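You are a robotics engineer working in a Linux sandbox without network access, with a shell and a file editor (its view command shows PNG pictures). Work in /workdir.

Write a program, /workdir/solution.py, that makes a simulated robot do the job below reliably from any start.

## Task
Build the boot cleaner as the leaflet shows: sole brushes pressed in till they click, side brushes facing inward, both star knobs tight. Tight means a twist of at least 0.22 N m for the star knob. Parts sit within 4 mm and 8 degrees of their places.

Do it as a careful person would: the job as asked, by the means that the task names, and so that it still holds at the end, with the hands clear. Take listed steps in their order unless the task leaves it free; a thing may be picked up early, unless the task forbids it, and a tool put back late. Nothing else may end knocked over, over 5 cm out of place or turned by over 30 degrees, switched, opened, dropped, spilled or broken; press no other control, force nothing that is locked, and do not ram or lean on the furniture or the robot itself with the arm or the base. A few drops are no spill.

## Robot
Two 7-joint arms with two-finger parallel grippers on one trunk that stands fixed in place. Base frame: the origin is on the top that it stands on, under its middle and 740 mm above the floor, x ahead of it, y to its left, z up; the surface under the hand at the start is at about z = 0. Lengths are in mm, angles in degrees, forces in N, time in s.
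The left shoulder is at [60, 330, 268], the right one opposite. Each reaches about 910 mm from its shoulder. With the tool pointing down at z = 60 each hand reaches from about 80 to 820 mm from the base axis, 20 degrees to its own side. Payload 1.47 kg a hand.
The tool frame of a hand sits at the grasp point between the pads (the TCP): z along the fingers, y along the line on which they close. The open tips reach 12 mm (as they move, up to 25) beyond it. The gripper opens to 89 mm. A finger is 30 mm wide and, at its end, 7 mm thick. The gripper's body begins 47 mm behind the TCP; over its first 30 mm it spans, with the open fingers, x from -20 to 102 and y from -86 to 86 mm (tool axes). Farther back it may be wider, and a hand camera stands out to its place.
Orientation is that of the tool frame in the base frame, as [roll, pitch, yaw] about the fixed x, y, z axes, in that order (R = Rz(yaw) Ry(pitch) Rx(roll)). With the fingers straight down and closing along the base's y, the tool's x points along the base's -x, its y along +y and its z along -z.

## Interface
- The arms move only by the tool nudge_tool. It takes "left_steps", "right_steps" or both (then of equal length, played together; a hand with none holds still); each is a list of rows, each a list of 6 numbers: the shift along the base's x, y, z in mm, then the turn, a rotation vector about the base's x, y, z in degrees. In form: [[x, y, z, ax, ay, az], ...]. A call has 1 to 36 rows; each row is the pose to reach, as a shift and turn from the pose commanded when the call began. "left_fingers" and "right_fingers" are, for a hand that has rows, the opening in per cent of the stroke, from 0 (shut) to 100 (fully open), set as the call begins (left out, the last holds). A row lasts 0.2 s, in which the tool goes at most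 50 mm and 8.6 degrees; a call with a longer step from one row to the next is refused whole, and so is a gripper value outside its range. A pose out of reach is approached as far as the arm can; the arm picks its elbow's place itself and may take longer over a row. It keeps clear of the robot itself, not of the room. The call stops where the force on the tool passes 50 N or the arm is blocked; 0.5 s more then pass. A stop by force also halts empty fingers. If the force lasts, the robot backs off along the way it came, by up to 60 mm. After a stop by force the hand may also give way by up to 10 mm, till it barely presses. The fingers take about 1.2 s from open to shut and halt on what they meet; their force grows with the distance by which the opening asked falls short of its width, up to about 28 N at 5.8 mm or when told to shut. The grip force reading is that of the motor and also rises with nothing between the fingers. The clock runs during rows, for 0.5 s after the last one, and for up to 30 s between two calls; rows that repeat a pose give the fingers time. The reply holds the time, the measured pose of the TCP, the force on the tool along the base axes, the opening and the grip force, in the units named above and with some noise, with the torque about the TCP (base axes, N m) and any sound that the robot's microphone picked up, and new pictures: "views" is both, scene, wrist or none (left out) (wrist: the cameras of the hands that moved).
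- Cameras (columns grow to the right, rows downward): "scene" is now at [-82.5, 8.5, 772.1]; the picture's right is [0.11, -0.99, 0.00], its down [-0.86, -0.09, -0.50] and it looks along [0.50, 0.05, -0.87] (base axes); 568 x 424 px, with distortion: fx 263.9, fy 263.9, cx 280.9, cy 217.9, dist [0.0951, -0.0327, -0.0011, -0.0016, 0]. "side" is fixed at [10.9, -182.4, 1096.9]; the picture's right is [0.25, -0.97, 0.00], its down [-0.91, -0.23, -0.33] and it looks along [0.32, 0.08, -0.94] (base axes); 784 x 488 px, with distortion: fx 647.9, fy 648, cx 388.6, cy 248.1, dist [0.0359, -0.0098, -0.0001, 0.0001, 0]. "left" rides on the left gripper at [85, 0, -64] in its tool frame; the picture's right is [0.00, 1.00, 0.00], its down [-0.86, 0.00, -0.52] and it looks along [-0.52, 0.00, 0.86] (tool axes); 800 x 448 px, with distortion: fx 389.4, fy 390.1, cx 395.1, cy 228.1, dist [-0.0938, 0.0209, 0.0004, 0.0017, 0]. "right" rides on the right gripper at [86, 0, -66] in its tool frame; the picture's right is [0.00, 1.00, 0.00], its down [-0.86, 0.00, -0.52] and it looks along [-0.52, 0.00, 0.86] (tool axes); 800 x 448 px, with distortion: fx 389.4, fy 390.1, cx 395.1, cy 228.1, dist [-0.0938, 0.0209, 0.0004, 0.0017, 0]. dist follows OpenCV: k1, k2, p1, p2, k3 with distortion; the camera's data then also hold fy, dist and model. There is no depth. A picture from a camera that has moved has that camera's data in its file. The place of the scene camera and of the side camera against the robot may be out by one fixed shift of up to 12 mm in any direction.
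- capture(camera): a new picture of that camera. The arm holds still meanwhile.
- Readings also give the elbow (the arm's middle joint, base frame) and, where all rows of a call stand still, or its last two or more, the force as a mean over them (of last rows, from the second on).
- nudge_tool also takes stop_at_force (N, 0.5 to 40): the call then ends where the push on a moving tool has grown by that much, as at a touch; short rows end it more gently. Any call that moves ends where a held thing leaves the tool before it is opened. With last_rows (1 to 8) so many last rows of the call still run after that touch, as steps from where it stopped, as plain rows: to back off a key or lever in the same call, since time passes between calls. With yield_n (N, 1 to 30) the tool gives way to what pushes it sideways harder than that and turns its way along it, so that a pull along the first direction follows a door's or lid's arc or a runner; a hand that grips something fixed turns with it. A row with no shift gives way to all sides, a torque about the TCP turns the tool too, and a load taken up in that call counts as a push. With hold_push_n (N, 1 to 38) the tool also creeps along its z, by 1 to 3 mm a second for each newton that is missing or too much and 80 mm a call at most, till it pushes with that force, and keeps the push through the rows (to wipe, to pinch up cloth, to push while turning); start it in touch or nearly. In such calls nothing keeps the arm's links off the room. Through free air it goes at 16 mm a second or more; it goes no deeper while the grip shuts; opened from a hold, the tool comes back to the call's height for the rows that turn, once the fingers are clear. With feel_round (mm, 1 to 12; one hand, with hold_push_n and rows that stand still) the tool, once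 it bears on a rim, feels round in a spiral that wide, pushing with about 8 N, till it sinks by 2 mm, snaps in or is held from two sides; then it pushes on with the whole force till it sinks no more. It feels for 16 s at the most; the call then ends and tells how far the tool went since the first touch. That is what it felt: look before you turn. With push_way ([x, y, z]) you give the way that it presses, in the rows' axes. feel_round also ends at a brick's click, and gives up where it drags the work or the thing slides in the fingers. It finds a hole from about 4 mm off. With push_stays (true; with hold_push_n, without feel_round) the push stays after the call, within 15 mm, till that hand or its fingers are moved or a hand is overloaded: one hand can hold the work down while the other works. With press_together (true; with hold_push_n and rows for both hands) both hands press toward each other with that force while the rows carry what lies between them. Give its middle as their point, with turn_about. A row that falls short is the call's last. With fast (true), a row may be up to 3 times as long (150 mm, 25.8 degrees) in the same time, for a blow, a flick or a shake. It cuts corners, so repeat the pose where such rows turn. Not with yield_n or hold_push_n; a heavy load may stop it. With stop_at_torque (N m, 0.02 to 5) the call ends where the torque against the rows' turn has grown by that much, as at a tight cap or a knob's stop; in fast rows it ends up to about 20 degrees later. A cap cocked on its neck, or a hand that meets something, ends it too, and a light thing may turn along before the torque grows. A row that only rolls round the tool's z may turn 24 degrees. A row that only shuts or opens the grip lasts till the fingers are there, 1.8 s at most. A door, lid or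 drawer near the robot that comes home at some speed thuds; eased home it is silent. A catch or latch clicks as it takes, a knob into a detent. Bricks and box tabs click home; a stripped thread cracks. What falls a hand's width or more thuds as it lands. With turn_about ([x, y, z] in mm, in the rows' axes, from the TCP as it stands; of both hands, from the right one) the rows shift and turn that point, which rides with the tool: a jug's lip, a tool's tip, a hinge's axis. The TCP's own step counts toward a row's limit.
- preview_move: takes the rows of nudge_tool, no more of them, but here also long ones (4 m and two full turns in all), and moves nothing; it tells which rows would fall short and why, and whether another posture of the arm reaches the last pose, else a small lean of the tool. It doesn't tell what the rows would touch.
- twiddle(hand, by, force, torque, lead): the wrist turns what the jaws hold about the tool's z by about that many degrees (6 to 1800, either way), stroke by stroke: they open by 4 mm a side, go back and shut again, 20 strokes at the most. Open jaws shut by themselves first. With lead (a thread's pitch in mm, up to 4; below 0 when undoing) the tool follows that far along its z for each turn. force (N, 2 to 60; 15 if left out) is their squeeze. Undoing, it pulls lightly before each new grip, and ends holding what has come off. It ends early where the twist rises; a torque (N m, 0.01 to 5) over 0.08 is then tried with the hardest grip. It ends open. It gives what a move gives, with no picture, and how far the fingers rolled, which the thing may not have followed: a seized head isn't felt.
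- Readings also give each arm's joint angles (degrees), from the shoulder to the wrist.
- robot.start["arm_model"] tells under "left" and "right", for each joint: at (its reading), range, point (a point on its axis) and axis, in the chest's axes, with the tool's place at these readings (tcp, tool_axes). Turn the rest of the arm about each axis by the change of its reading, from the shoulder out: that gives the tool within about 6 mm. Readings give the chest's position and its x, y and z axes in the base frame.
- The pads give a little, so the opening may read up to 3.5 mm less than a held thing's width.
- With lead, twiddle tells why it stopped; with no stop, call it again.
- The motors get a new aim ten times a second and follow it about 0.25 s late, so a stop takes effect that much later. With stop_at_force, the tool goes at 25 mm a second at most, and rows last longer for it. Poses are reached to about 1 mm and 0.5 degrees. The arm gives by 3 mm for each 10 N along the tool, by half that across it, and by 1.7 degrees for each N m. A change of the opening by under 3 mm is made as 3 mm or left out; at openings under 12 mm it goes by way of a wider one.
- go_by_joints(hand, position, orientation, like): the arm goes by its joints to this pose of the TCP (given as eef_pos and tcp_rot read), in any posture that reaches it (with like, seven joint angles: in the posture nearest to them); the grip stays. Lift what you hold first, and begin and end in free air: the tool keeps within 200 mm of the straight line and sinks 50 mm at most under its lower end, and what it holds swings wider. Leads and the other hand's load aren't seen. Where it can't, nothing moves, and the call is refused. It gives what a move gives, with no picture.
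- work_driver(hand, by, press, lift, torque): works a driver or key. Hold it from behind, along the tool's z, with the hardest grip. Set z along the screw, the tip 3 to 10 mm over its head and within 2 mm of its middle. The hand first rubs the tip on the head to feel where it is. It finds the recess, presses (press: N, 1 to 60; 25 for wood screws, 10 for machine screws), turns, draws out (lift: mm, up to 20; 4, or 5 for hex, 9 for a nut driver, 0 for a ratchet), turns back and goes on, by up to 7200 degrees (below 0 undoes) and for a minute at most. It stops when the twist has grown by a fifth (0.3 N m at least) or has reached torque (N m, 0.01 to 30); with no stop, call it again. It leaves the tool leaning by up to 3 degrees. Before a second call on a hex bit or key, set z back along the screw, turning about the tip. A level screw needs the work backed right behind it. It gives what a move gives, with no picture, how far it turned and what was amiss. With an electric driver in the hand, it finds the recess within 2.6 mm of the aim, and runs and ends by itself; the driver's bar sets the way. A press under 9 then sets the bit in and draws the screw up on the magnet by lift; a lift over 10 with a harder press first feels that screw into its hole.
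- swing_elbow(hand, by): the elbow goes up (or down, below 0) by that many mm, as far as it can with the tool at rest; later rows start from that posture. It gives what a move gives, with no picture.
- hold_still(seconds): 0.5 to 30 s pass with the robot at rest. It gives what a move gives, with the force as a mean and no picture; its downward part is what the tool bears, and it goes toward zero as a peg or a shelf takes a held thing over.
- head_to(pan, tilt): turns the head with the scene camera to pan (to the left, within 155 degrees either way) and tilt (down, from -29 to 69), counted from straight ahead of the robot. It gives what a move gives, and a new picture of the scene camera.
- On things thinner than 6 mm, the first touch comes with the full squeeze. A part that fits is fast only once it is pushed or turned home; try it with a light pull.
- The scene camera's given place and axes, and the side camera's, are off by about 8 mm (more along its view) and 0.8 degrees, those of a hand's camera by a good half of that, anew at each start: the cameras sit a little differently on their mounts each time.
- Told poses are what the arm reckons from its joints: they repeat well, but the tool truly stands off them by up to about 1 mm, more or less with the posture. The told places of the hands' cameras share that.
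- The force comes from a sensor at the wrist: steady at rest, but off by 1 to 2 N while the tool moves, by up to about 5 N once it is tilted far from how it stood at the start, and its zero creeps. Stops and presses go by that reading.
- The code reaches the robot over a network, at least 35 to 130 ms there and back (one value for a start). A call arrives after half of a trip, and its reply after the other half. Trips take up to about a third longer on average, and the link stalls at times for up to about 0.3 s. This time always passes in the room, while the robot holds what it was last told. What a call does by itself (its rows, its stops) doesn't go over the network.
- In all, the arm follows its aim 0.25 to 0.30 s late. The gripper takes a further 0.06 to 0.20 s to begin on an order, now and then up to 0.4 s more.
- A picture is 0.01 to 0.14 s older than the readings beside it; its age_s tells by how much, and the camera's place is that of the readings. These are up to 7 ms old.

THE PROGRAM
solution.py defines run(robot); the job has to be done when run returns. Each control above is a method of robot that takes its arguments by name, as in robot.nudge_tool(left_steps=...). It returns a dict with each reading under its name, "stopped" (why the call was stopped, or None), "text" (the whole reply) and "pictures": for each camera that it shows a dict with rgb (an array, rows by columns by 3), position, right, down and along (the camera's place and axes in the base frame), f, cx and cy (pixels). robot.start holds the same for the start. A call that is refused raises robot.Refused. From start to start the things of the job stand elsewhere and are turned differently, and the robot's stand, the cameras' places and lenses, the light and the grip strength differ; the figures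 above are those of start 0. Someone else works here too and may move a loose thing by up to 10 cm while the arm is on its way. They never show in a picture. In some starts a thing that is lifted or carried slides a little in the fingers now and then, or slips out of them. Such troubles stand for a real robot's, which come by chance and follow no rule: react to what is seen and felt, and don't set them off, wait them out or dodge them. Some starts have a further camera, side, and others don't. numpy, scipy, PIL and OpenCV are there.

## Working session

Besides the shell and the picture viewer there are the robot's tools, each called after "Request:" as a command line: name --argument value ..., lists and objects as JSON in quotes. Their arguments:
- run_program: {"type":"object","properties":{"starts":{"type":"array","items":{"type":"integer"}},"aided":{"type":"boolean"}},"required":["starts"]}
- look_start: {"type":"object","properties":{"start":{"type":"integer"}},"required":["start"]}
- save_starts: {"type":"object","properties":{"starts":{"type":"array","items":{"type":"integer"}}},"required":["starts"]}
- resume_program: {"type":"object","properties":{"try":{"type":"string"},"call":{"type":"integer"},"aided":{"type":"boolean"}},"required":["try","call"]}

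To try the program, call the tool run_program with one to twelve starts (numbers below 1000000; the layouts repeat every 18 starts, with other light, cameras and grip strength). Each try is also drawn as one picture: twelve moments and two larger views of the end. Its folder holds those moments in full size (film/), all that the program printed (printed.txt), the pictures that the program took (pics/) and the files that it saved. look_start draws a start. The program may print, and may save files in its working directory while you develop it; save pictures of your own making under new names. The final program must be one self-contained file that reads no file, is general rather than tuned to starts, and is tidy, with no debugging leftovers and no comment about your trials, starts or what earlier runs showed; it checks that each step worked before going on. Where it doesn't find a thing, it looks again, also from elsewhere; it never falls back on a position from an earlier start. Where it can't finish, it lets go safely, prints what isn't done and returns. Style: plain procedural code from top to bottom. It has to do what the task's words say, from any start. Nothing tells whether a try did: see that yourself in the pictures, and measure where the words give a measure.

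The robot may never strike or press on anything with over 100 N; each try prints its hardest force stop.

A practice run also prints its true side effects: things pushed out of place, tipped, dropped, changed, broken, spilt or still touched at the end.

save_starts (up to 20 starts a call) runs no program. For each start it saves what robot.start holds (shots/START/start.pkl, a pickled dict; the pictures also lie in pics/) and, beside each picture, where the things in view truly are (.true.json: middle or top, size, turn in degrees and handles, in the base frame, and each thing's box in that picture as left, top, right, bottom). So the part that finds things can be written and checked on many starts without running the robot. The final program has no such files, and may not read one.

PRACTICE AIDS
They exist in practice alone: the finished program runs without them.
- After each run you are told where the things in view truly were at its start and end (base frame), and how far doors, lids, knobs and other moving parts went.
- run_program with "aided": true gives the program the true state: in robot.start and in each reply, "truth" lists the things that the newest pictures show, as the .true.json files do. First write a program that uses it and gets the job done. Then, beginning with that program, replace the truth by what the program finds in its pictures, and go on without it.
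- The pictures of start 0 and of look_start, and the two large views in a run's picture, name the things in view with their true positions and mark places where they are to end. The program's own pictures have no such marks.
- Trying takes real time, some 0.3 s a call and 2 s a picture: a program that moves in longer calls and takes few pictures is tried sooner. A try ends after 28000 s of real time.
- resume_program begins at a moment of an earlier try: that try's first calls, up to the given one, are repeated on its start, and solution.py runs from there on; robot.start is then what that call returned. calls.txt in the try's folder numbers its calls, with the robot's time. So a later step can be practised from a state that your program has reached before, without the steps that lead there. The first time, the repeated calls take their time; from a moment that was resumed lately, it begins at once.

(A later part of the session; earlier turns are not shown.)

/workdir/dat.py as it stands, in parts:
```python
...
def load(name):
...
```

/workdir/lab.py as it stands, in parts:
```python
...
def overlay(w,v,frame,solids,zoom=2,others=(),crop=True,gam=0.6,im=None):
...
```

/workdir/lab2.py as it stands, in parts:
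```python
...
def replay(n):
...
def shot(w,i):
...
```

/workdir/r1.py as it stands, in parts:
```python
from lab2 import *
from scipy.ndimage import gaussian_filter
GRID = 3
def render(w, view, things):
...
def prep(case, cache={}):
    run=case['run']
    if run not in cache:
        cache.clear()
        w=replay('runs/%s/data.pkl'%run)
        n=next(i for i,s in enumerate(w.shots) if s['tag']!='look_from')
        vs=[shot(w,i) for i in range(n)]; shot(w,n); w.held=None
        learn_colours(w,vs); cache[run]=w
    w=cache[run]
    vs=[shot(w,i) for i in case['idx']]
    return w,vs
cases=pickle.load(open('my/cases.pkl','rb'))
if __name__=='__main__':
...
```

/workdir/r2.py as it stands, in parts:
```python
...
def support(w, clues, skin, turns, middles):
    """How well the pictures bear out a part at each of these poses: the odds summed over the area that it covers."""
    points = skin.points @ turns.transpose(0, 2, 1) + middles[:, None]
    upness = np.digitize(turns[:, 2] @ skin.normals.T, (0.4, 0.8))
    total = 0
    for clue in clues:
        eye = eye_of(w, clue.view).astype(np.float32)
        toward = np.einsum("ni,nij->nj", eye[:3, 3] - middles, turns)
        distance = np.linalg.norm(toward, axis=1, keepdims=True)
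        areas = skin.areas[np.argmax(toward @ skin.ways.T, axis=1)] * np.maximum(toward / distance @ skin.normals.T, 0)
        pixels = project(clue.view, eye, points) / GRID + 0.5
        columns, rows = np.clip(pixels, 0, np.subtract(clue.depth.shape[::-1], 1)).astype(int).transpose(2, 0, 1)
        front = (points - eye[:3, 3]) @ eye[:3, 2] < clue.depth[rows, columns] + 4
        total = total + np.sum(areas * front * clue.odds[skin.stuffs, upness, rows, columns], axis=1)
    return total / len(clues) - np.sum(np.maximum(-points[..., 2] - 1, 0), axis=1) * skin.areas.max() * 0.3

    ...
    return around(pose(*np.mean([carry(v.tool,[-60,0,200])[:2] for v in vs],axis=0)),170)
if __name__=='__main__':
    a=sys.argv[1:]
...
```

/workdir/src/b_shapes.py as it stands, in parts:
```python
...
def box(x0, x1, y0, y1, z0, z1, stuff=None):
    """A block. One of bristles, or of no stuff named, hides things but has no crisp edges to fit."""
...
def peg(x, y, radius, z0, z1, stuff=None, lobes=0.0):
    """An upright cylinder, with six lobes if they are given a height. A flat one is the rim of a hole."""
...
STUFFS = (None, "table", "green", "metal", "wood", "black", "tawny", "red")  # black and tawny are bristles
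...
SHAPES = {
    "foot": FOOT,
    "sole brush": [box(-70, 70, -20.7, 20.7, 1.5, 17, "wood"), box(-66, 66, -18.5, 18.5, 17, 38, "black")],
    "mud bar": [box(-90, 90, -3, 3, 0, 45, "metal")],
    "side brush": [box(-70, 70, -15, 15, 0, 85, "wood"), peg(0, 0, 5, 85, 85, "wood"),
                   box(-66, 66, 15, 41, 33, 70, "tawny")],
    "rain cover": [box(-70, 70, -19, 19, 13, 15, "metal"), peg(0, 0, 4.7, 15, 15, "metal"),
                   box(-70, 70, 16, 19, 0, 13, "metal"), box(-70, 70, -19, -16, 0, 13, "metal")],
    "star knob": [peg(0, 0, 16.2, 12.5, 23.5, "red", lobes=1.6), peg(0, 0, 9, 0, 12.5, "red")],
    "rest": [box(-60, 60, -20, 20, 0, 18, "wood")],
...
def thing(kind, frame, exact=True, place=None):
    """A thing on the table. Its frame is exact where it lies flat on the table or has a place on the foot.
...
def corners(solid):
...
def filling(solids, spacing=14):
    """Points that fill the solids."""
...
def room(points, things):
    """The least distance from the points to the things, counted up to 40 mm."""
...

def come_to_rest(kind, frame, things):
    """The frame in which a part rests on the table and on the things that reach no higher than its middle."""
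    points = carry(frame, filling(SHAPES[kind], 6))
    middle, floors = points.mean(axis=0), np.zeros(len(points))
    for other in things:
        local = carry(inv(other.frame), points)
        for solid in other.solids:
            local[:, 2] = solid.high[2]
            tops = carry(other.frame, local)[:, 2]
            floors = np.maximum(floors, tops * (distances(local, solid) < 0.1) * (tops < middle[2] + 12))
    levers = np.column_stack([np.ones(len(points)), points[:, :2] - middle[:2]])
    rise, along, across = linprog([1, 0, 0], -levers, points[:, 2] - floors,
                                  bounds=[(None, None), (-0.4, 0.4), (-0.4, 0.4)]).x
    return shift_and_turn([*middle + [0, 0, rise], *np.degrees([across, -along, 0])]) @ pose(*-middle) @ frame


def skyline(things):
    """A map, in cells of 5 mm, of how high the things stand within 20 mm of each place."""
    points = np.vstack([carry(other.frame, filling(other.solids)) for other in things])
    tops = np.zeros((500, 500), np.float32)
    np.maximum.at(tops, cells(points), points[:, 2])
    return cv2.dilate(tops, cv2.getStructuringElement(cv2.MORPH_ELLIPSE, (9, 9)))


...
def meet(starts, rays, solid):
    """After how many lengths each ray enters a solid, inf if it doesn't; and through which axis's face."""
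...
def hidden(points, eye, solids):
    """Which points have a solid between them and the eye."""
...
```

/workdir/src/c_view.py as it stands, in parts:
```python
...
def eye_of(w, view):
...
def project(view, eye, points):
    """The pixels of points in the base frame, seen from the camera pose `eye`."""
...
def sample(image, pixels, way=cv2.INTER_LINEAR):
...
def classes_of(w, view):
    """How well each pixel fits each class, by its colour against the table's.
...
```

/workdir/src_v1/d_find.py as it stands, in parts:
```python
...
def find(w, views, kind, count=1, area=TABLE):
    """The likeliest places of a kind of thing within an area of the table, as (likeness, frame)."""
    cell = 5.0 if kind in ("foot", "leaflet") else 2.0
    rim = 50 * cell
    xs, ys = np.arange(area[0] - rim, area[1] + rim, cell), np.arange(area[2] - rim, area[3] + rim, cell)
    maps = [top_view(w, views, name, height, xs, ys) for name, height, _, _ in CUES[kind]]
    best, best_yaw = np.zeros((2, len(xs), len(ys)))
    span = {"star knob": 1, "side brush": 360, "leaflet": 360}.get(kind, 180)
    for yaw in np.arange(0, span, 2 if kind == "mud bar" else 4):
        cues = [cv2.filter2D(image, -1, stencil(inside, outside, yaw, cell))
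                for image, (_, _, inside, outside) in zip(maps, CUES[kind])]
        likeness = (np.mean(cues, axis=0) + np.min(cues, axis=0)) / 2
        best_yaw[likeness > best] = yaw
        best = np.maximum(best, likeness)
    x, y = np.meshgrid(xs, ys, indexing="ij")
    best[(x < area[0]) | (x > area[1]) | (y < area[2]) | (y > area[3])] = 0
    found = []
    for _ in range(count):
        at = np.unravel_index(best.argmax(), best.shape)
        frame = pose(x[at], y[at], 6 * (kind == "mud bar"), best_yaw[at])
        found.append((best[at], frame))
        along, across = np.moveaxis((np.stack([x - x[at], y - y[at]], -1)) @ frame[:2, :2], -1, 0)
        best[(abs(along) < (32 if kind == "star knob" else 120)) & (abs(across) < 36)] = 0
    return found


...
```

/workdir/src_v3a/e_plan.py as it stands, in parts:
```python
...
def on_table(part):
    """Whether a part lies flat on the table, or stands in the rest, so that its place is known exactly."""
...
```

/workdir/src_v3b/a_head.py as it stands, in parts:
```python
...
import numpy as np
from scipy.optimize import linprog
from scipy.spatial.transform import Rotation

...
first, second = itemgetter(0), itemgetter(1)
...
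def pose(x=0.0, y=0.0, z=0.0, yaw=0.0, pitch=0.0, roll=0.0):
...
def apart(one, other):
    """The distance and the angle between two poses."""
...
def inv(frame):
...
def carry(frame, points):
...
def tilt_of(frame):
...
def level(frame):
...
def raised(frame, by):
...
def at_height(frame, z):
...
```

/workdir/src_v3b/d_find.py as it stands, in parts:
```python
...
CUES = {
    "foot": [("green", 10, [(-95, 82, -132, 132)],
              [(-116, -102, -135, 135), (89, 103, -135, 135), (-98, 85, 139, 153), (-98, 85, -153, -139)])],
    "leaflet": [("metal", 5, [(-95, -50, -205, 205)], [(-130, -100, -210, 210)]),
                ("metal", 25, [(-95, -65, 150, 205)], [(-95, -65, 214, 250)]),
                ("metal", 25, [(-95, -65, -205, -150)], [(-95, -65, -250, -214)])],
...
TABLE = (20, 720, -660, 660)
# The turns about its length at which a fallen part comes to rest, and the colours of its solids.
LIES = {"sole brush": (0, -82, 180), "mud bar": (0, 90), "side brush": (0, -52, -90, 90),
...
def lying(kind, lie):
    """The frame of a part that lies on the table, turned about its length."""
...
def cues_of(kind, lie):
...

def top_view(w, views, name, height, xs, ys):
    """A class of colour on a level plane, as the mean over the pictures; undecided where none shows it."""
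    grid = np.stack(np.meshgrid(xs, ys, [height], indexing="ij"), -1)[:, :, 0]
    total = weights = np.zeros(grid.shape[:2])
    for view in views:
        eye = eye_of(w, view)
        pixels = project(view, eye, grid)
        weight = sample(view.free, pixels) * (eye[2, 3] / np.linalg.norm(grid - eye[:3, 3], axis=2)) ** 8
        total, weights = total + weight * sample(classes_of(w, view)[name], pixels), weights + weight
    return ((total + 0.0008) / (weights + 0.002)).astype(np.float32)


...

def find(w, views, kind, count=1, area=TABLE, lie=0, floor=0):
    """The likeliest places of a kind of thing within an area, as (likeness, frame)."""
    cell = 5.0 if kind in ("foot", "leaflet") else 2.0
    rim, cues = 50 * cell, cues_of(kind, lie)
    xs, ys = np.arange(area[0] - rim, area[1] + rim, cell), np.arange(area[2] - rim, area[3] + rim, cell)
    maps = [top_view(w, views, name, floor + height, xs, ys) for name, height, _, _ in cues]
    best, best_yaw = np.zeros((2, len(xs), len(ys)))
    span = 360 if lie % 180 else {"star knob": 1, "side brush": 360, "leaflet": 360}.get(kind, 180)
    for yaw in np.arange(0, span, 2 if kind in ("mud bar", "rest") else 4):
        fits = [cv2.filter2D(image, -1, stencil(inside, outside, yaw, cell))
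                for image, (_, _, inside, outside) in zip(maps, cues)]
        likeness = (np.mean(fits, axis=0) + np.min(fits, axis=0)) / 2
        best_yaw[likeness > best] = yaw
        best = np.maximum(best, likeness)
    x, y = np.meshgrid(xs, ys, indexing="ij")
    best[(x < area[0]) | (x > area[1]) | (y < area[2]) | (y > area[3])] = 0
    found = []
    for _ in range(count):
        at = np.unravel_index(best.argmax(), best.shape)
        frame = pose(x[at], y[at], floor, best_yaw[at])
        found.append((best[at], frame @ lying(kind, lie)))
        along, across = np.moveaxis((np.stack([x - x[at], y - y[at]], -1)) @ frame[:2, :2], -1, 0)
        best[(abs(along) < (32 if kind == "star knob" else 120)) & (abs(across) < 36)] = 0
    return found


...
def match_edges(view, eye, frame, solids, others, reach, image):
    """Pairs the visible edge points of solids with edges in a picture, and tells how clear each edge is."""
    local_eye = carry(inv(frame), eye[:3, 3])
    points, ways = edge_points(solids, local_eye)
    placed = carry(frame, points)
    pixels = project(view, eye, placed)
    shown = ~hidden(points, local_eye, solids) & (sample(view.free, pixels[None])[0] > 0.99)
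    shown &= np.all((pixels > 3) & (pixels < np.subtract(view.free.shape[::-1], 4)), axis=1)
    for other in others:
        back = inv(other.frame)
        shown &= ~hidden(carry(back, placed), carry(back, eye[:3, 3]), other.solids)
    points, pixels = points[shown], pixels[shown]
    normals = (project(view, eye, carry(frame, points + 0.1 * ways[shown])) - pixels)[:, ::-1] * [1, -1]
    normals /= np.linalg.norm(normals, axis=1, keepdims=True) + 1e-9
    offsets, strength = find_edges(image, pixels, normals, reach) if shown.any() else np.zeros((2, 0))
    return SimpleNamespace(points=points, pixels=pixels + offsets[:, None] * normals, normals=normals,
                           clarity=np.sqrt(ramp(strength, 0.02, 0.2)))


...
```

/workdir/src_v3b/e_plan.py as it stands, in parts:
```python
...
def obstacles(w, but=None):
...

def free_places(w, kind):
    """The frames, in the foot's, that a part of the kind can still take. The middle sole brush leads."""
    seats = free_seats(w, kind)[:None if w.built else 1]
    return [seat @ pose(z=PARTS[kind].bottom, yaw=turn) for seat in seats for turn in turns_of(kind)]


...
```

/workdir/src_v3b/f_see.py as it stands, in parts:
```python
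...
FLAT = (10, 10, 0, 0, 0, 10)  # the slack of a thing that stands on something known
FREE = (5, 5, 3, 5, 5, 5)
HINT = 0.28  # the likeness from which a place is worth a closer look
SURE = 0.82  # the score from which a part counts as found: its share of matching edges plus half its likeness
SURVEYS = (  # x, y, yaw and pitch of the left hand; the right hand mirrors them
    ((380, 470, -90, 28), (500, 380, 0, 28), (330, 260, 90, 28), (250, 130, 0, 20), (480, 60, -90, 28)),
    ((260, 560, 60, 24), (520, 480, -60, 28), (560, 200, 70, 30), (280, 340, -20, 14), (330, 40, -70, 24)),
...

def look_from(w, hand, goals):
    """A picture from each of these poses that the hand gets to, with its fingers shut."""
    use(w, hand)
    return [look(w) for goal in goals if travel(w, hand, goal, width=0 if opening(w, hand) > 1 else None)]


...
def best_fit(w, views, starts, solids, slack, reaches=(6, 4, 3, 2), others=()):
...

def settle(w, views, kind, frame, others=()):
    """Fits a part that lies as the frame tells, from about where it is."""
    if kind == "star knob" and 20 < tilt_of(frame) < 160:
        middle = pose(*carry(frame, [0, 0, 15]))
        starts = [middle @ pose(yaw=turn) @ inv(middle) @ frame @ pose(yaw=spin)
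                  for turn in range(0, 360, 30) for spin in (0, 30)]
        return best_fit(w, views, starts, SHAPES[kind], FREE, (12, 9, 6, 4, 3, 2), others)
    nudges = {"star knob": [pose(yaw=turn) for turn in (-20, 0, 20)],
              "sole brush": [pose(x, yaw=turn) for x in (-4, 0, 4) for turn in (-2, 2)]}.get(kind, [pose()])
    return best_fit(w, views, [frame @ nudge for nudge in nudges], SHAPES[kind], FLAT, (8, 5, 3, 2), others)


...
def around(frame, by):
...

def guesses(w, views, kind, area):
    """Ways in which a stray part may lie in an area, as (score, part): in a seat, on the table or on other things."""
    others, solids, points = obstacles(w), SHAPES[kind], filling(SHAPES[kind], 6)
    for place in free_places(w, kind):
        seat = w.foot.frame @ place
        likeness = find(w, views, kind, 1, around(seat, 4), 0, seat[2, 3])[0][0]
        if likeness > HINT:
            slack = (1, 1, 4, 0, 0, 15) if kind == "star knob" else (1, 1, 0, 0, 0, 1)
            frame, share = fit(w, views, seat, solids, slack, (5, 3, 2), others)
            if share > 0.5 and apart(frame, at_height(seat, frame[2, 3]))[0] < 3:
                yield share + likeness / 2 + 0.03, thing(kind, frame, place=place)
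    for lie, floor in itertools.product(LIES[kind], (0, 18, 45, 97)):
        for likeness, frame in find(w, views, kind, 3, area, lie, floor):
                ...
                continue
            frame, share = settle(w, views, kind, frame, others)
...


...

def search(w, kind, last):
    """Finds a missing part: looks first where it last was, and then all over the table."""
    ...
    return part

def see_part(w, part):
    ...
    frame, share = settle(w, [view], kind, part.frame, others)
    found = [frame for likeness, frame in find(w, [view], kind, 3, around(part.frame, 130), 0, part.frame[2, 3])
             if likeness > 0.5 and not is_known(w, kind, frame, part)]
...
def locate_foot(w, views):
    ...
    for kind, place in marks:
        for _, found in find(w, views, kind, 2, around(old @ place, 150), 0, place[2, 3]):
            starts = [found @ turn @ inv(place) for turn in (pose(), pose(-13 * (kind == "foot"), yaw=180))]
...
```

```bash
cd /workdir && python3 - <<'E'
s=open('src/d_find.py').read()
a=s.index('# The turns about its length at which'); b=s.index('def top_view(')
s=s[:a]+'\n\n'+s[b:]
s=s.replace('def find(w, views, kind, count=1, area=TABLE, lie=0, floor=0):','def find(w, views, kind, count=1, area=TABLE, floor=0):')
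s=s.replace('"""The likeliest places of a kind of thing within an area, as (likeness, frame)."""','"""The likeliest places of an upright thing of a kind within an area, as (likeness, frame)."""')
s=s.replace('rim, cues = 50 * cell, cues_of(kind, lie)','rim, cues = 50 * cell, CUES[kind]')
s=s.replace('span = 360 if lie % 180 else {','span = {')
s=s.replace('found.append((best[at], frame @ lying(kind, lie)))','found.append((best[at], frame))')
s=s.replace("0, 2, 2)], [(-14","0, 2, 2)], [(-14")
open('src/d_find.py','w').write(s)
s=open('src/b_shapes.py').read()
a=s.index('def come_to_rest('); b=s.index('def skyline(')
s=s[:a]+s[b:]
open('src/b_shapes.py','w').write(s)
s=open('src/a_head.py').read()
s=s.replace('from scipy.optimize import linprog\n','from scipy.ndimage import gaussian_filter\n')
open('src/a_head.py','w').write(s)
s=open('src/f_see.py').read()
s=s.replace('around(part.frame, 130), 0, part.frame[2, 3])','around(part.frame, 130), part.frame[2, 3])').replace('around(old @ place, 150), 0, place[2, 3])','around(old @ place, 150), place[2, 3])')
a=s.index('    if kind == "star knob" and 20 < tilt_of(frame) < 160:'); b=s.index('    nudges = {')
s=s[:a]+s[b:]
a=s.index('def guesses('); b=s.index('def search(')
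s=s[:a]+'''def resting(w, kind, frame):
    """The parts that would lie flat on the table, or in a free seat, close to this frame."""
    parts = [thing(kind, w.foot.frame @ place, place=place) for place in free_places(w, kind, every=True)]
    for lie in LIES[kind]:
        stance = on_table(kind, pose(roll=lie)) if lie else pose()
        parts.append(thing(kind, at_height(level(frame @ inv(stance)), 0) @ stance))
    return [part for part in parts if np.all(apart(part.frame, frame) < [14, 31 if kind == "star knob" else 18])]


def guesses(w, views, kind, area):
    """Ways in which a stray part may lie in an area, as (score, part). Plain ones count for a little more."""
    others, solids, skin = obstacles(w), SHAPES[kind], skin_of(kind)
    clues, parts = [clues_in(w, view) for view in views], []
    for frame in likely_frames(clues, skin, area):
        frame, share = best_fit(w, views, spins(kind, frame), solids, FREE, (8, 5, 3, 2), others)
        parts.append((share, thing(kind, frame, exact=False)))
        for part in resting(w, kind, frame):
            slack = FLAT if part.place is None else (0.5, 0.5, 4, 0, 0, 15) if kind == "star knob" else SEATED
            part.frame, share = best_fit(w, views, spins(kind, part.frame), solids, slack, (8, 5, 3, 2), others)
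            parts.append((share + 0.05, part))
    for share, part in parts:
        points = carry(part.frame, filling(solids, 6))
        sunk = 0 if part.place is not None else max(-room(points, others), -points[:, 2].min())
        odds = support(clues, skin, (part.frame @ pose(*skin.middle))[None])[0]
        yield share + odds / 5 - 0.03 * max(sunk - 1.5, 0), part


def identify(w, views, kind, area):
    """The best guess at a part of the kind that the pictures show in an area and that isn't known yet."""
    return max(guesses(w, views, kind, area), key=first) if views else (0, None)


'''+s[b:]
s=s.replace('''FREE = (5, 5, 3, 5, 5, 5)
''','''FREE = (5, 5, 3, 5, 5, 5)
SEATED = (0.5, 0.5, 0, 0, 0, 0.5)
LIES = {"sole brush": (0, -82, 82, 180), "mud bar": (0, 90), "side brush": (0, -52, -128, -90, 90, 180),
        "rain cover": (0, -90, 90, 180), "star knob": (0,)}  # the turns about its length at which a part comes to rest
''')
s=s.replace('''def settle(''','''def spins(kind, frame):
    """The frames from which to fit a part. A knob's colours don't tell where its lobes are."""
    return [frame @ pose(yaw=turn) for turn in ((0, -20, 20) if kind == "star knob" else (0,))]


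def settle(''')
open('src/f_see.py','w').write(s)
s=open('src/e_plan.py').read()
s=s.replace('''def free_places(w, kind):''','''def free_places(w, kind, every=False):''').replace('[:None if w.built else 1]','[:None if w.built or every else 1]')
open('src/e_plan.py','w').write(s)
s=open('src/b_shapes.py').read()
s=s.replace('''def skyline(''','''def on_table(kind, frame):
    """A part's frame, raised or lowered till the part touches the table."""
    return raised(frame, -min(carry(frame, corners(solid))[:, 2].min() for solid in SHAPES[kind]))


def skyline(''')
open('src/b_shapes.py','w').write(s)
E
cat > src/d_stray.py <<'E'


# ---------------------------------------------------------------- finding a part that has strayed

# A stray part may lie any way up, on anything. It shows where the pictures differ from what the
# known things would look like, in colours that are learned from the first look round.
STRIDE = 3  # only every third pixel is used
BINS = (40, 48, 48)  # of light, warmth and tint


def render(w, view):
    """What face of a known thing each pixel shows (twice its stuff, plus one if it faces up), and its depth."""
    picture, eye, free = view.picture, eye_of(w, view), view.free[::STRIDE, ::STRIDE]
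    lens = np.array([[picture["f"], 0, picture["cx"]], [0, picture["fy"], picture["cy"]], [0, 0, 1]])
    pixels = np.argwhere(free >= 0)[:, ::-1] * float(STRIDE)
    rays = np.insert(cv2.undistortPoints(pixels, lens, np.array(picture["dist"]))[:, 0], 2, 1, axis=1) @ eye[:3, :3].T
    depth = eye[2, 3] / np.maximum(-rays[:, 2], 1e-3)
    ground = eye[:2, 3] + depth[:, None] * rays[:, :2]
    faces = 3 * np.all((ground > TABLE[::2]) & (ground < TABLE[1::2]), axis=1)
    for other in obstacles(w):
        start, local = carry(inv(other.frame), eye[:3, 3]), rays @ other.frame[:3, :3]
        ends = np.vstack([corners(solid) for solid in other.solids])
        near = np.flatnonzero(meet(start, local, box(*np.ravel([ends.min(0), ends.max(0)], "F")))[0] < depth)
        for solid in other.solids:
            enter, axis = meet(start, local[near], solid)
            hit = enter < depth[near]
            depth[near[hit]] = enter[hit]
            faces[near[hit]] = 2 * STUFFS.index(solid.stuff) + (abs(other.frame[2, axis[hit]]) > 0.7)
    return faces.reshape(free.shape) * (free > 0), depth.reshape(free.shape).astype(np.float32)


def colour_bins(w, view):
    classes_of(w, view)
    shades = np.transpose(view.shades, (1, 2, 0))[::STRIDE, ::STRIDE]
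    steps = ((shades - [-2.8, -0.8, -0.9]) / [0.1, 0.06, 0.025]).astype(int)
    return np.ravel_multi_index(steps.transpose(2, 0, 1), BINS, mode="clip")


def frequencies(bins):
    counts = np.bincount(bins, minlength=np.prod(BINS)).reshape(BINS) / max(len(bins), 1)
    return (0.8 * gaussian_filter(counts, 1) + 0.2 * gaussian_filter(counts, 3)).ravel().astype(np.float32)


def learn_colours(w, views):
    """Notes how often each colour shows on the sides and on the tops of each stuff."""
    faces, bins = np.array([render(w, view)[0] for view in views]), np.array([colour_bins(w, view) for view in views])
    w.colours = np.array([frequencies(bins[faces == face]) for face in range(2 * len(STUFFS))])


def clues_in(w, view):
    """The log odds, for each stuff, slope and pixel, that the pixel shows this stuff and not what is known there."""
    (faces, depth), bins, free = render(w, view), colour_bins(w, view), view.free[::STRIDE, ::STRIDE] > 0
    fits = w.colours[:, bins]
    known = np.max([fit * cv2.dilate(np.uint8(faces == face), None) for face, fit in enumerate(fits)], axis=0)
    known = 0.9 * known + 0.1 * frequencies(bins[free])[bins]
    slopes = np.stack([fits[::2] * (1 - up) + fits[1::2] * up for up in (0.1, 0.5, 0.9)], axis=1)
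    odds = np.clip(np.log((slopes + 1e-5) / (known + 1e-5)), -3, 3 * (faces > 1)) * free
    odds[..., [0, -1], :] = odds[..., [0, -1]] = 0
    return SimpleNamespace(view=view, eye=eye_of(w, view).astype(np.float32), odds=odds.astype(np.float32), depth=depth)


def skin_of(kind):
    """Points spread over a part's outside, with their normals and stuffs, and the areas that show from each way."""
    solids, patches = SHAPES[kind], []
    for solid, axis, sign in itertools.product(solids, range(3), (-1, 1)):
        size = solid.high - solid.low
        area, order = np.delete(size, axis).prod(), np.argsort(np.where(np.arange(3) == axis, np.inf, size))
        count = int(area / (20 if solid.round else 110)) + 2
        for number in range(count) if size[2] else ():
            unit, normal = np.zeros(3), np.eye(3)[axis] * sign
            unit[order] = (number * 0.618 + 0.3) % 1 * 2 - 1, (2 * number + 1) / count - 1, sign
            if solid.round:
                unit[:2] *= abs(unit[:2]).max() / np.linalg.norm(unit[:2])
                normal = normal if axis == 2 else unit * [1, 1, 0]
            patches.append((solid.low + (unit + 1) * size / 2, normal, STUFFS.index(solid.stuff), area / count))
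    points, normals, stuffs, areas = map(np.array, zip(*patches))
    ways = Rotation.random(300, 0).apply([0, 0, 1])
    areas = areas * [~hidden(points + 0.3 * normals, 1e3 * way, solids) for way in ways]
    middle, outside = points.mean(axis=0), areas.any(axis=0)
    return SimpleNamespace(kind=kind, middle=middle, points=np.float32(points - middle)[outside], ways=ways,
                           normals=normals[outside], stuffs=stuffs[outside],
                           areas=4 * areas[:, outside] / areas.max(axis=0).sum())


def support(clues, skin, frames):
    """How well the clues bear out a part with its middle at each frame: the odds over the area that it covers."""
    turns, middles = np.float32(frames[:, :3, :3]), np.float32(frames[:, :3, 3])
    points = skin.points @ turns.transpose(0, 2, 1) + middles[:, None]
    slopes, total = np.digitize(turns[:, 2] @ skin.normals.T, (0.4, 0.8)), 0
    for clue in clues:
        toward = np.einsum("ni,nij->nj", clue.eye[:3, 3] - middles, turns)
        toward /= np.linalg.norm(toward, axis=1, keepdims=True)
        areas = skin.areas[np.argmax(toward @ skin.ways.T, axis=1)] * np.maximum(toward @ skin.normals.T, 0)
        pixels = np.clip(project(clue.view, clue.eye, points) / STRIDE + 0.5, 0, np.array(clue.depth.shape[::-1]) - 1)
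        columns, rows = pixels.astype(int).transpose(2, 0, 1)
        in_front = (points - clue.eye[:3, 3]) @ clue.eye[:3, 2] < clue.depth[rows, columns] + 4
        total += np.sum(areas * in_front * clue.odds[skin.stuffs, slopes, rows, columns], axis=1)
    return total / len(clues) - 1.5 * np.maximum(-points[..., 2] - 1, 0).mean(axis=1)


def frames_of(shifts, angles):
    frames = np.tile(np.eye(4), (len(shifts), 1, 1))
    frames[:, :3, :3], frames[:, :3, 3] = Rotation.from_euler("xyz", angles, degrees=True).as_matrix(), shifts
    return frames


def climb(clues, skin, frames, step, tries, dice):
    """Each frame, or the best supported of some tries at random near it; the best first."""
    wobble = dice.normal(size=(len(frames), tries, 6)) * np.linspace(0, step, tries)[:, None]
    wobble = wobble.reshape(-1, 6) * ((1, 1, 1, 4, 4, 4) if skin.kind == "star knob" else (1, 1, 1, 3, 1, 1))
    tried = np.repeat(frames, tries, axis=0) @ frames_of(wobble[:, :3], wobble[:, 3:])
    scores = support(clues, skin, tried)
    best = scores.reshape(-1, tries).argmax(axis=1) + np.arange(len(frames)) * tries
    return tried[best[np.argsort(-scores[best])]]


def likely_frames(clues, skin, area):
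    """The frames that the clues bear out best for a part in an area, one for each way up and round."""
    dice, heat = np.random.default_rng(0), 0
    grid = np.mgrid[area[0]:area[1]:8, area[2]:area[3]:8, 4:140:8].reshape(3, -1, 17).transpose(1, 2, 0)
    for clue in clues:
        pixels = project(clue.view, clue.eye, grid) / STRIDE
        odds = cv2.GaussianBlur(clue.odds[np.unique(skin.stuffs)].max(axis=(0, 1)), (0, 0), 2)
        heat += sample(odds, pixels) * ((grid - clue.eye[:3, 3]) @ clue.eye[:3, 2] < sample(clue.depth, pixels))
    hot = grid.reshape(-1, 3)[np.argsort(-heat.ravel())[:500]]
    spans = 180, 90 if skin.kind == "star knob" else 30, 180
    frames = climb(clues, skin, frames_of(dice.choice(hot, 5000), dice.uniform(-1, 1, (5000, 3)) * spans), 0, 1, dice)
    for count, step in ((200, 10), (130, 10), (80, 8), (50, 8), (30, 6), (20, 5), (10, 4), (5, 3)):
        frames = climb(clues, skin, frames[:count], step, 2000 // count, dice)
    frames = np.array([frames[0] @ pose(yaw=yaw, roll=roll) for yaw in (0, 180) for roll in (0, 90, 180, 270)])
    for step in (6, 5, 4, 3, 2, 2, 1):
        frames = climb(clues, skin, frames, step, 150, dice)
    return frames @ pose(*-skin.middle)
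E
cat > r3.py <<'E'
from lab2 import *
import sys,time
cases=pickle.load(open('my/cases.pkl','rb'))
def prep(case, cache={}):
    run=case['run']
    if run not in cache:
        cache.clear()
        w=replay('runs/%s/data.pkl'%run)
        n=next(i for i,s in enumerate(w.shots) if s['tag']!='look_from')
        vs=[shot(w,i) for i in range(n)]; shot(w,n); w.held=None
        learn_colours(w,vs); cache[run]=w
    w=cache[run]
    return w,[shot(w,i) for i in case['idx']]
def describe(kind,f,tr):
    P=np.vstack([corners(q) for q in SHAPES[kind]]); m=carry(f,(P.min(0)+P.max(0))/2)
    T=min(tr,key=lambda x:np.linalg.norm(x['centre'][:2]-m[:2]),default=None)
    if not T: return 'at %s t%.0f'%(m.round(),tilt_of(f))
    dt=tilt_of(f)-T['tilt']
    if kind=='mud bar': dt=min(dt,180-tilt_of(f)-T['tilt'],key=abs)
    return '(%d %d %d t%d)'%(*(m-T['centre']).round(),round(dt))
def area_of(vs):
    if len(vs)>6: return TABLE
    return around(pose(*np.mean([carry(v.tool,[-60,0,200])[:2] for v in vs],axis=0)),170)
if __name__=='__main__':
    a=sys.argv[1:]
    for c in (range(int(a[1]),min(int(a[2]),len(cases))) if a[0]=='r' else map(int,a)):
        C=cases[c]; kind=C['kind']; w,vs=prep(C); t=time.time()
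        G=sorted(guesses(w,vs,kind,area_of(vs)),key=first)[::-1]; t=time.time()-t
        s,p=G[0]
        def other(q):
            up=p.frame[2,:3],q.frame[2,:3]
            if kind=='mud bar': return abs(abs(up[0][2])-abs(up[1][2]))>.5
            if kind=='side brush': return p.frame[:3,2]@q.frame[:3,2]<.8 or p.frame[:3,1]@q.frame[:3,1]<.8
            return p.frame[:3,2]@q.frame[:3,2]<.8
        s2=next((s for s,q in G if other(q)),0)
        print(c,kind[:4],'%.0fs %.2f/%.2f'%(t,s,s2),'S' if p.place is not None else 'E' if p.exact else '-',describe(kind,p.frame,C['truth']),flush=True)
E
export OMP_NUM_THREADS=1 OPENBLAS_NUM_THREADS=1; (python3 r3.py r 0 37 > my/o1.txt 2>&1 &  python3 r3.py r 37 74 > my/o2.txt 2>&1; wait); paste my/o1.txt my/o2.txt
```

```text
0 sole 4s 1.44/0.81 E (-1 1 1 t0)	37 rain 5s 1.14/1.10 E (0 1 0 t-180)
1 mud  3s 1.44/0.00 - (-1 1 -1 t-1)	38 star 7s 1.11/0.74 - at [213. -45.  12.] t178
2 rain 5s 1.53/1.11 E (0 0 0 t0)	39 star 17s 1.21/0.70 - at [ 374. -188.   11.] t179
3 rain 5s 1.61/1.02 E (0 0 0 t0)	40 star 7s 1.23/0.88 - (0 1 0 t0)
4 sole 4s 1.33/0.81 S (-1 0 -2 t-3)	41 star 7s 1.27/0.91 - (1 1 0 t0)
5 sole 4s 1.37/0.85 S (0 -1 1 t0)	42 sole 4s 1.45/0.95 - (0 0 0 t1)
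6 sole 4s 1.44/0.90 E at [ 225. -150.   18.] t180	43 sole 5s 1.44/0.71 S (-1 0 1 t0)
7 side 6s 1.36/1.31 E (1 -1 0 t0)	44 rain 5s 1.54/1.21 E (-1 0 0 t0)
8 rain 3s 1.53/1.06 E (1 0 0 t0)	45 rain 4s 1.19/1.17 - (-1 0 -1 t0)
9 rain 4s 1.55/1.13 E (0 0 0 t0)	46 rain 5s 1.30/1.23 E at [530. 299.   8.] t0
10 rain 1s 1.69/1.19 E (0 0 -1 t0)	47 rain 5s 1.46/1.07 - (-1 1 1 t1)
11 sole 3s 1.48/0.68 - (-1 0 0 t0)	48 star 7s 1.08/0.73 - (-1 0 0 t1)
12 sole 4s 1.57/0.63 E (-1 0 -1 t0)	49 star 7s 0.67/0.62 - (-7 -1 11 t116)
13 sole 4s 1.29/0.66 - (-2 1 -1 t0)	50 star 18s 1.18/0.96 - (0 0 1 t2)
14 mud  3s 1.48/0.00 - (-2 3 0 t0)	51 mud  3s 0.05/0.03 - (-135 186 73 t23)
15 mud  3s 1.70/0.00 - (0 1 -1 t-1)	52 mud  3s 1.11/0.00 - (2 0 -1 t0)
16 mud  3s 1.61/0.00 E (-2 3 0 t0)	53 side 7s 1.37/1.32 E (1 0 0 t0)
17 mud  3s 1.83/0.00 E (1 1 0 t0)	54 side 7s 1.36/0.89 - (1 1 0 t-1)
18 mud  4s 1.46/0.00 E (0 0 0 t0)	55 rain 4s 0.17/0.05 - (193 -82 27 t43)
19 mud  4s 1.54/0.00 - (1 0 3 t-12)	56 rain 9s 0.90/0.69 E (2 1 0 t0)
20 sole 4s 1.31/0.81 - (0 1 0 t1)	57 rain 4s 1.51/1.06 E (2 1 0 t0)
21 side 6s 1.04/1.03 - (-1 0 0 t0)	58 star 7s 0.51/0.50 - (2 -2 11 t72)
22 side 6s 0.92/0.92 - (-6 12 23 t53)	59 star 19s 1.05/0.82 S (1 1 -1 t0)
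23 side 6s 1.45/1.40 E (-1 1 0 t0)	60 sole 4s 0.95/0.63 - (-1 1 -2 t1)
24 rain 4s 1.49/1.08 - (0 -1 1 t1)	61 sole 7s 0.74/0.67 - (4 4 -4 t-2)
25 rain 4s 0.77/0.70 - (-1 0 2 t1)	62 sole 3s 1.12/0.84 - (1 -1 -1 t4)
26 rain 8s 0.79/0.74 - (-1 -1 -2 t-21)	63 sole 3s 1.22/0.87 - (0 -1 -1 t4)
27 sole 4s 1.30/0.13 E (0 0 -1 t0)	64 sole 4s 1.40/0.86 E (0 -1 1 t0)
28 sole 4s 1.09/0.52 - (0 1 -1 t3)	65 sole 4s 1.29/0.62 E (0 0 1 t0)
29 sole 8s 1.05/0.42 - (0 1 1 t0)	66 sole 4s 1.32/0.92 E (0 -1 1 t0)
30 mud  3s 1.56/0.00 - (1 2 0 t1)	67 mud  3s 1.52/0.00 - (1 -1 0 t-1)
31 mud  3s 1.67/0.00 E (0 2 0 t0)	68 mud  3s 1.63/0.93 E (0 0 0 t0)
32 mud  3s 1.49/0.00 - (0 1 -1 t1)	69 mud  3s 1.45/0.00 - (0 0 0 t1)
33 mud  4s 1.61/0.00 E (0 2 0 t0)	70 mud  3s 1.64/0.00 - (-1 0 -1 t0)
34 side 6s 1.18/1.04 - (1 1 0 t0)	71 rain 5s 1.58/1.08 E (0 -1 -1 t0)
35 side 13s 1.07/1.04 - (12 3 22 t0)	72 rain 5s 1.45/1.02 E (0 1 0 t0)
36 side 6s 1.21/0.91 - (0 1 1 t0)	73 rain 5s 1.17/1.16 E at [382.  37.   8.] t180
```

```bash
cd /workdir && cat > r4.py <<'E'
from r3 import *
rows=[]
for c in map(int,sys.argv[2:]):
    C=cases[c]; kind=C['kind']; w,vs=prep(C)
    G=sorted(guesses(w,vs,kind,area_of(vs)),key=first)[::-1]
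    p=G[0][1] if sys.argv[1]=='best' else next(q for s,q in G if tilt_of(q.frame)>150)
    ims=[]
    for v in vs[:4]:
        im=overlay(w,v,p.frame,SHAPES[kind],3,gam=1.0)
        k=min(330/im.shape[0],400/im.shape[1]); im=cv2.resize(im,None,fx=k,fy=k)
        ims.append(np.pad(im,((0,331-im.shape[0]),(0,401-im.shape[1]),(0,0))))
    rows.append(np.hstack(ims))
cv2.imwrite('my/a.png',np.vstack(rows))
E
python3 r4.py down 37 46 73
```

```text
(no output)
```

View /workdir/my/a.png

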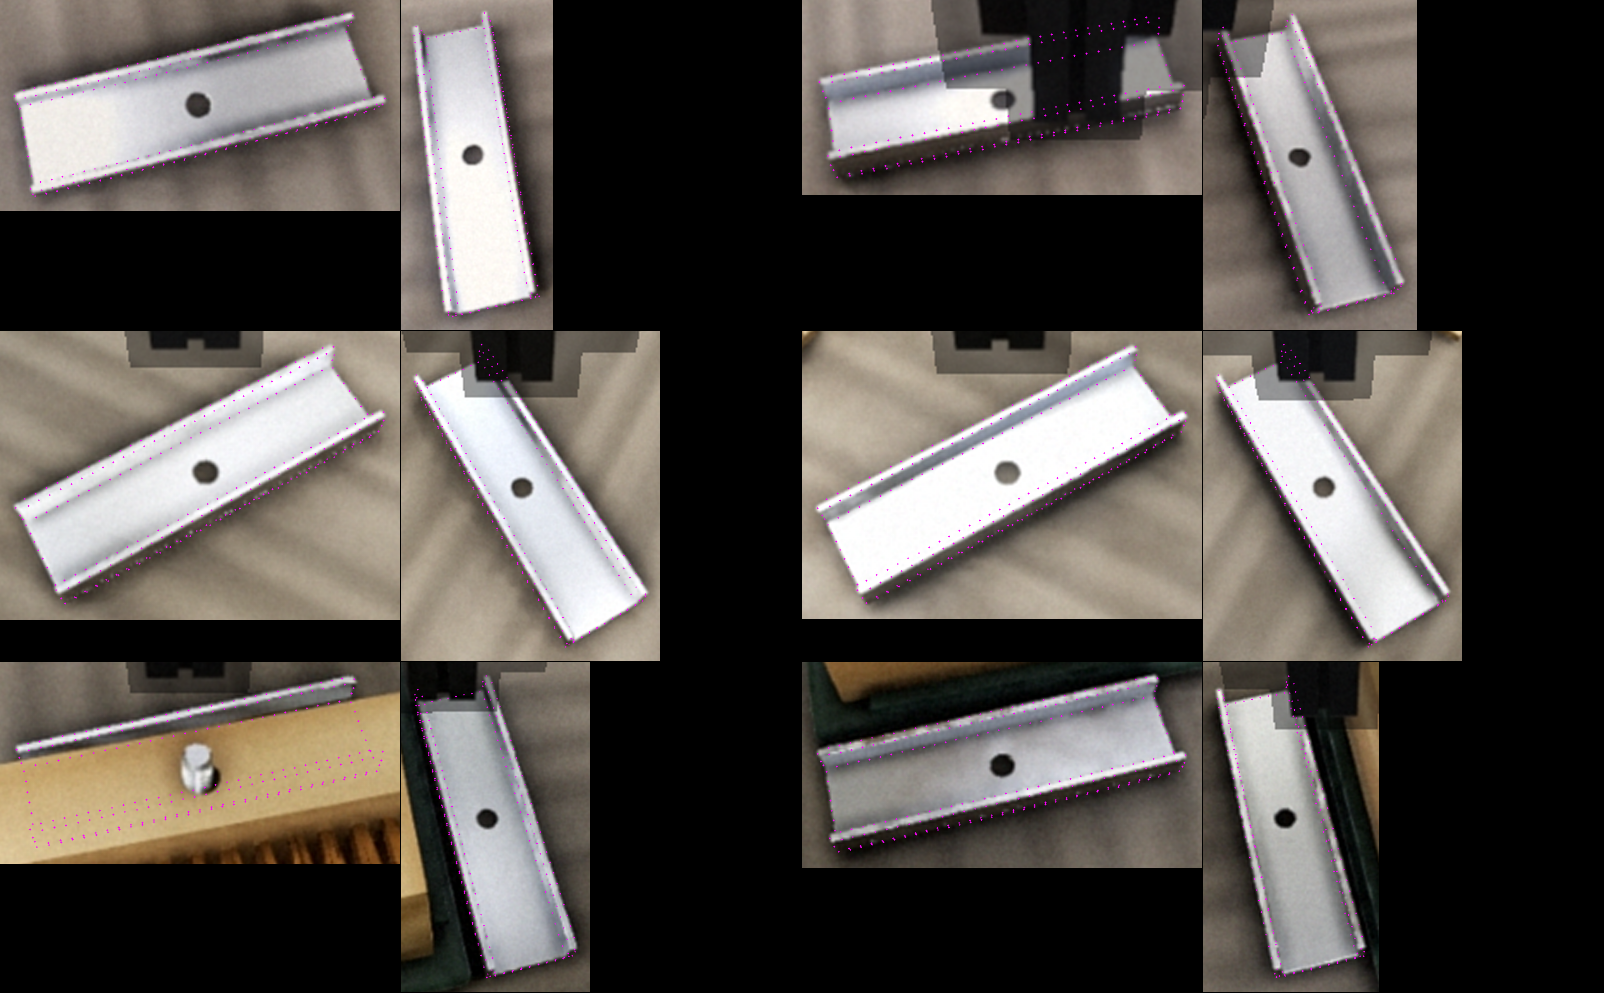

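```bash
cd /workdir && python3 - <<'E'
s=open('src/b_shapes.py').read()
s=s.replace('''    "rain cover": [box(-70, 70, -19, 19, 13, 15, "metal"), peg(0, 0, 4.7, 15, 15, "metal"),
                   box(-70, 70, 16, 19, 0, 13, "metal"), box(-70, 70, -19, -16, 0, 13, "metal")],
''','''    "rain cover": [box(-70, 70, -19, 19, 13, 15, "metal"), box(-70, 70, 16, 19, 0, 13, "metal"),
                   box(-70, 70, -19, -16, 0, 13, "metal"), *(peg(0, 0, 4.7, z, z, "metal") for z in (13, 15))],
''').replace('''    "side brush": [box(-70, 70, -15, 15, 0, 85, "wood"), peg(0, 0, 5, 85, 85, "wood"),
                   box(-66, 66, 15, 41, 33, 70, "tawny")],
''','''    "side brush": [box(-70, 70, -15, 15, 0, 85, "wood"), box(-66, 66, 15, 41, 33, 70, "tawny"),
                   *(peg(0, 0, 5, z, z, "wood") for z in (0, 85))],
''')
open('src/b_shapes.py','w').write(s)
s=open('src/d_find.py').read()
s=s.replace('''normals=normals,
                           clarity=''','''normals=normals,
                           offsets=offsets, clarity=''')
open('src/d_find.py','w').write(s)
E
cat > r5.py <<'E'
from r3 import *
out={}
a=sys.argv[1:]
for c in range(int(a[0]),min(int(a[1]),len(cases))):
    C=cases[c]; kind=C['kind']; w,views=prep(C); area=area_of(views)
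    others, solids, skin = obstacles(w), SHAPES[kind], skin_of(kind)
    clues, parts = [clues_in(w, view) for view in views], []
    for frame in likely_frames(clues, skin, area):
        frame, share = best_fit(w, views, spins(kind, frame), solids, FREE, (8, 5, 3, 2), others)
        parts.append((share, thing(kind, frame, exact=False)))
        for part in resting(w, kind, frame):
            slack = FLAT if part.place is None else (0.5, 0.5, 4, 0, 0, 15) if kind == "star knob" else SEATED
            part.frame, share = best_fit(w, views, spins(kind, part.frame), solids, slack, (8, 5, 3, 2), others)
            parts.append((share, part))
    R=[]
    for share, part in parts:
        points = carry(part.frame, filling(solids, 6))
        sunk = 0 if part.place is not None else max(-room(points, others), -points[:, 2].min())
        odds = support(clues, skin, (part.frame @ pose(*skin.middle))[None])[0]
        M=[match_edges(v,eye_of(w,v),part.frame,solids,others,2,v.colour) for v in views]
        cells=sum(len({tuple(p) for p in (m.pixels[(abs(m.offsets)<1.2)&(m.clarity>0.4)]//4)}) for m in M)
        cnt=sum(m.clarity[abs(m.offsets)<1.2].sum() for m in M)
        R.append(dict(share=share,odds=odds,sunk=sunk,cells=cells,cnt=cnt,frame=part.frame,exact=part.exact,seat=part.place is not None))
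    out[c]=R
pickle.dump(out,open('my/g%s.pkl'%a[0],'wb'))
E
cat > r6.py <<'E'
from r3 import *
import glob
G={}
for f in glob.glob('my/g[0-9]*.pkl'): G.update(pickle.load(open(f,'rb')))
ws,wc,wo,wk,bo=map(float,sys.argv[1:6])
L=[]
for c in sorted(G):
    R=G[c]; C=cases[c]; kind=C['kind']; mx=max(r['cells'] for r in R)+1e-9
    for r in R: r['s']=ws*r['share']+wc*r['cells']/mx+wo*r['odds']-wk*max(r['sunk']-1.5,0)+bo*r['exact']
    R.sort(key=lambda r:-r['s']); p=R[0]['frame']
    def other(q):
        if kind=='mud bar': return abs(abs(p[2,2])-abs(q[2,2]))>.5
        if kind=='side brush': return p[:3,2]@q[:3,2]<.8 or p[:3,1]@q[:3,1]<.8
        return p[:3,2]@q[:3,2]<.8
    q=next((r for r in R if other(r['frame'])),None)
    d=lambda r:'%.2f %.2f %.1f %.0f'%(r['share'],r['cells']/mx,r['odds'],max(r['sunk'],0))
    line='%d %s %.2f/%.2f %s %s'%(c,kind[:4],R[0]['s'],q['s'] if q else 0,'S' if R[0]['seat'] else 'E' if R[0]['exact'] else '-',describe(kind,p,C['truth']))
    if q and R[0]['s']-q['s']<0.15: print(line,'|',d(R[0]),'|',d(q),describe(kind,q['frame'],C['truth']))
    else: L.append(line)
print('; '.join(L))
E
export OMP_NUM_THREADS=1 OPENBLAS_NUM_THREADS=1; (python3 r5.py 0 40 &  python3 r5.py 40 74; wait); python3 r6.py 0.5 0.5 0.25 0.02 0.1
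```

```text
7 side 1.44/1.40 E (1 -1 0 t0) | 0.96 0.84 1.7 -0 | 0.96 0.86 1.5 -0 (1 -1 -1 t180)
22 side 1.12/0.99 - (-1 1 0 t1) | 0.84 1.00 1.3 8 | 0.83 0.89 0.6 2 (-6 12 23 t1)
23 side 1.61/1.60 E (-1 1 0 t0) | 0.92 1.00 2.2 -0 | 0.92 1.00 2.2 -0 (-1 1 0 t0)
25 rain 1.05/0.91 - (-1 0 2 t1) | 0.57 1.00 1.1 2 | 0.48 0.78 1.1 1 (-1 1 0 t-24)
26 rain 0.97/0.94 - (-1 0 -1 t5) | 0.64 1.00 0.7 2 | 0.66 0.88 0.7 1 (-1 -1 -2 t-21)
35 side 1.22/1.15 - (0 2 -1 t0) | 0.86 0.99 1.5 6 | 0.86 0.92 1.0 0 (12 3 22 t0)
49 star 0.75/0.61 - (3 0 4 t164) | 0.50 1.00 -0.0 0 | 0.61 0.59 0.0 1 (-4 0 -1 t20)
50 star 1.33/1.19 - (0 0 1 t2) | 0.87 1.00 1.6 0 | 0.63 0.92 1.7 0 (-1 0 13 t177)
53 side 1.54/1.49 E (1 0 0 t0) | 0.95 0.99 1.9 -0 | 0.95 1.00 1.7 -0 (1 0 -1 t180)
60 sole 1.00/0.85 - (-1 1 -2 t1) | 0.64 0.58 1.6 1 | 0.78 1.00 0.5 10 (6 1 -19 t140)
61 sole 0.88/0.84 - (5 5 -3 t-3) | 0.62 0.77 0.9 4 | 0.71 0.76 1.1 10 (2 -2 -12 t34)
0 sole 1.54/0.96 E (-1 1 1 t0); 1 mud  1.78/0.00 - (-1 1 -1 t-1); 2 rain 1.75/1.46 E (0 0 0 t0); 3 rain 1.81/1.46 E (0 0 0 t0); 4 sole 1.47/0.92 S (-1 0 -2 t-3); 5 sole 1.61/0.97 S (0 -1 1 t0); 6 sole 1.64/1.02 E at [ 225. -150.   18.] t180; 8 rain 1.74/1.42 E (1 0 0 t0); 9 rain 1.76/1.47 E (0 0 0 t0); 10 rain 1.92/1.53 E (0 0 -1 t0); 11 sole 1.62/0.67 - (-1 0 0 t0); 12 sole 1.77/0.61 E (-1 0 -1 t0); 13 sole 1.47/0.97 - (-2 1 -1 t0); 14 mud  1.75/0.00 - (-2 3 0 t0); 15 mud  1.98/0.00 - (0 1 -1 t-1); 16 mud  1.95/0.00 E (-2 3 0 t0); 17 mud  2.11/0.00 E (1 1 0 t0); 18 mud  1.75/0.00 - (0 0 1 t7); 19 mud  1.80/0.00 - (1 0 3 t-12); 20 sole 1.41/1.06 - (0 1 0 t1); 21 side 1.23/1.06 - (-1 0 0 t0); 24 rain 1.70/1.43 E (0 -1 0 t0); 27 sole 1.53/0.25 E (0 0 -1 t0); 28 sole 1.28/0.68 - (0 1 -1 t3); 29 sole 1.16/0.73 - (0 1 1 t0); 30 mud  1.80/0.00 - (1 2 0 t1); 31 mud  1.98/0.00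 E (0 2 0 t0); 32 mud  1.76/0.00 - (0 1 -1 t1); 33 mud  1.93/0.00 E (0 2 0 t0); 34 side 1.41/1.17 - (1 1 0 t0); 36 side 1.40/0.95 - (0 1 1 t0); 37 rain 1.45/1.21 E (-1 1 0 t0); 38 star 1.30/0.87 - at [213. -45.  12.] t178; 39 star 1.37/0.83 - at [ 374. -188.   11.] t179; 40 star 1.43/1.24 - (0 1 0 t0); 41 star 1.51/1.23 - (1 1 0 t0); 42 sole 1.61/1.06 - (0 0 0 t1); 43 sole 1.55/0.94 S (-1 0 1 t0); 44 rain 1.77/1.55 E (-1 0 0 t0); 45 rain 1.42/1.13 - (-1 0 -1 t0); 46 rain 1.62/1.40 E at [530. 299.   8.] t180; 47 rain 1.72/1.44 E (-1 1 0 t0); 48 star 1.25/1.06 - (-1 0 0 t1); 51 mud  0.52/0.27 - (-148 170 78 t17); 52 mud  1.21/0.00 - (2 0 -1 t0); 54 side 1.52/1.09 - (1 1 0 t-1); 55 rain 0.51/0.31 - (193 -82 27 t43); 56 rain 1.07/0.89 E (2 1 0 t0); 57 rain 1.70/1.38 E (2 1 0 t0); 58 star 0.72/0.53 - (6 7 4 t119); 59 star 1.25/1.06 S (1 1 -1 t0); 62 sole 1.37/1.05 - (1 -1 -1 t4); 63 sole 1.48/1.16 - (0 -1 -1 t4); 64 sole 1.64/1.05 E (0 -1 1 t0); 65 sole 1.47/0.85 E (0 0 1 t0); 66 sole 1.62/1.17 E (0 -1 1 t0); 67 mud  1.85/0.00 - (1 -1 0 t-1); 68 mud  1.99/1.12 E (0 0 0 t0); 69 mud  1.75/0.00 - (1 0 0 t1); 70 mud  1.95/0.00 E (0 1 0 t0); 71 rain 1.82/1.45 E (0 -1 -1 t0); 72 rain 1.65/1.33 E (0 1 0 t0); 73 rain 1.45/1.18 E at [382.  37.   8.] t180
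```

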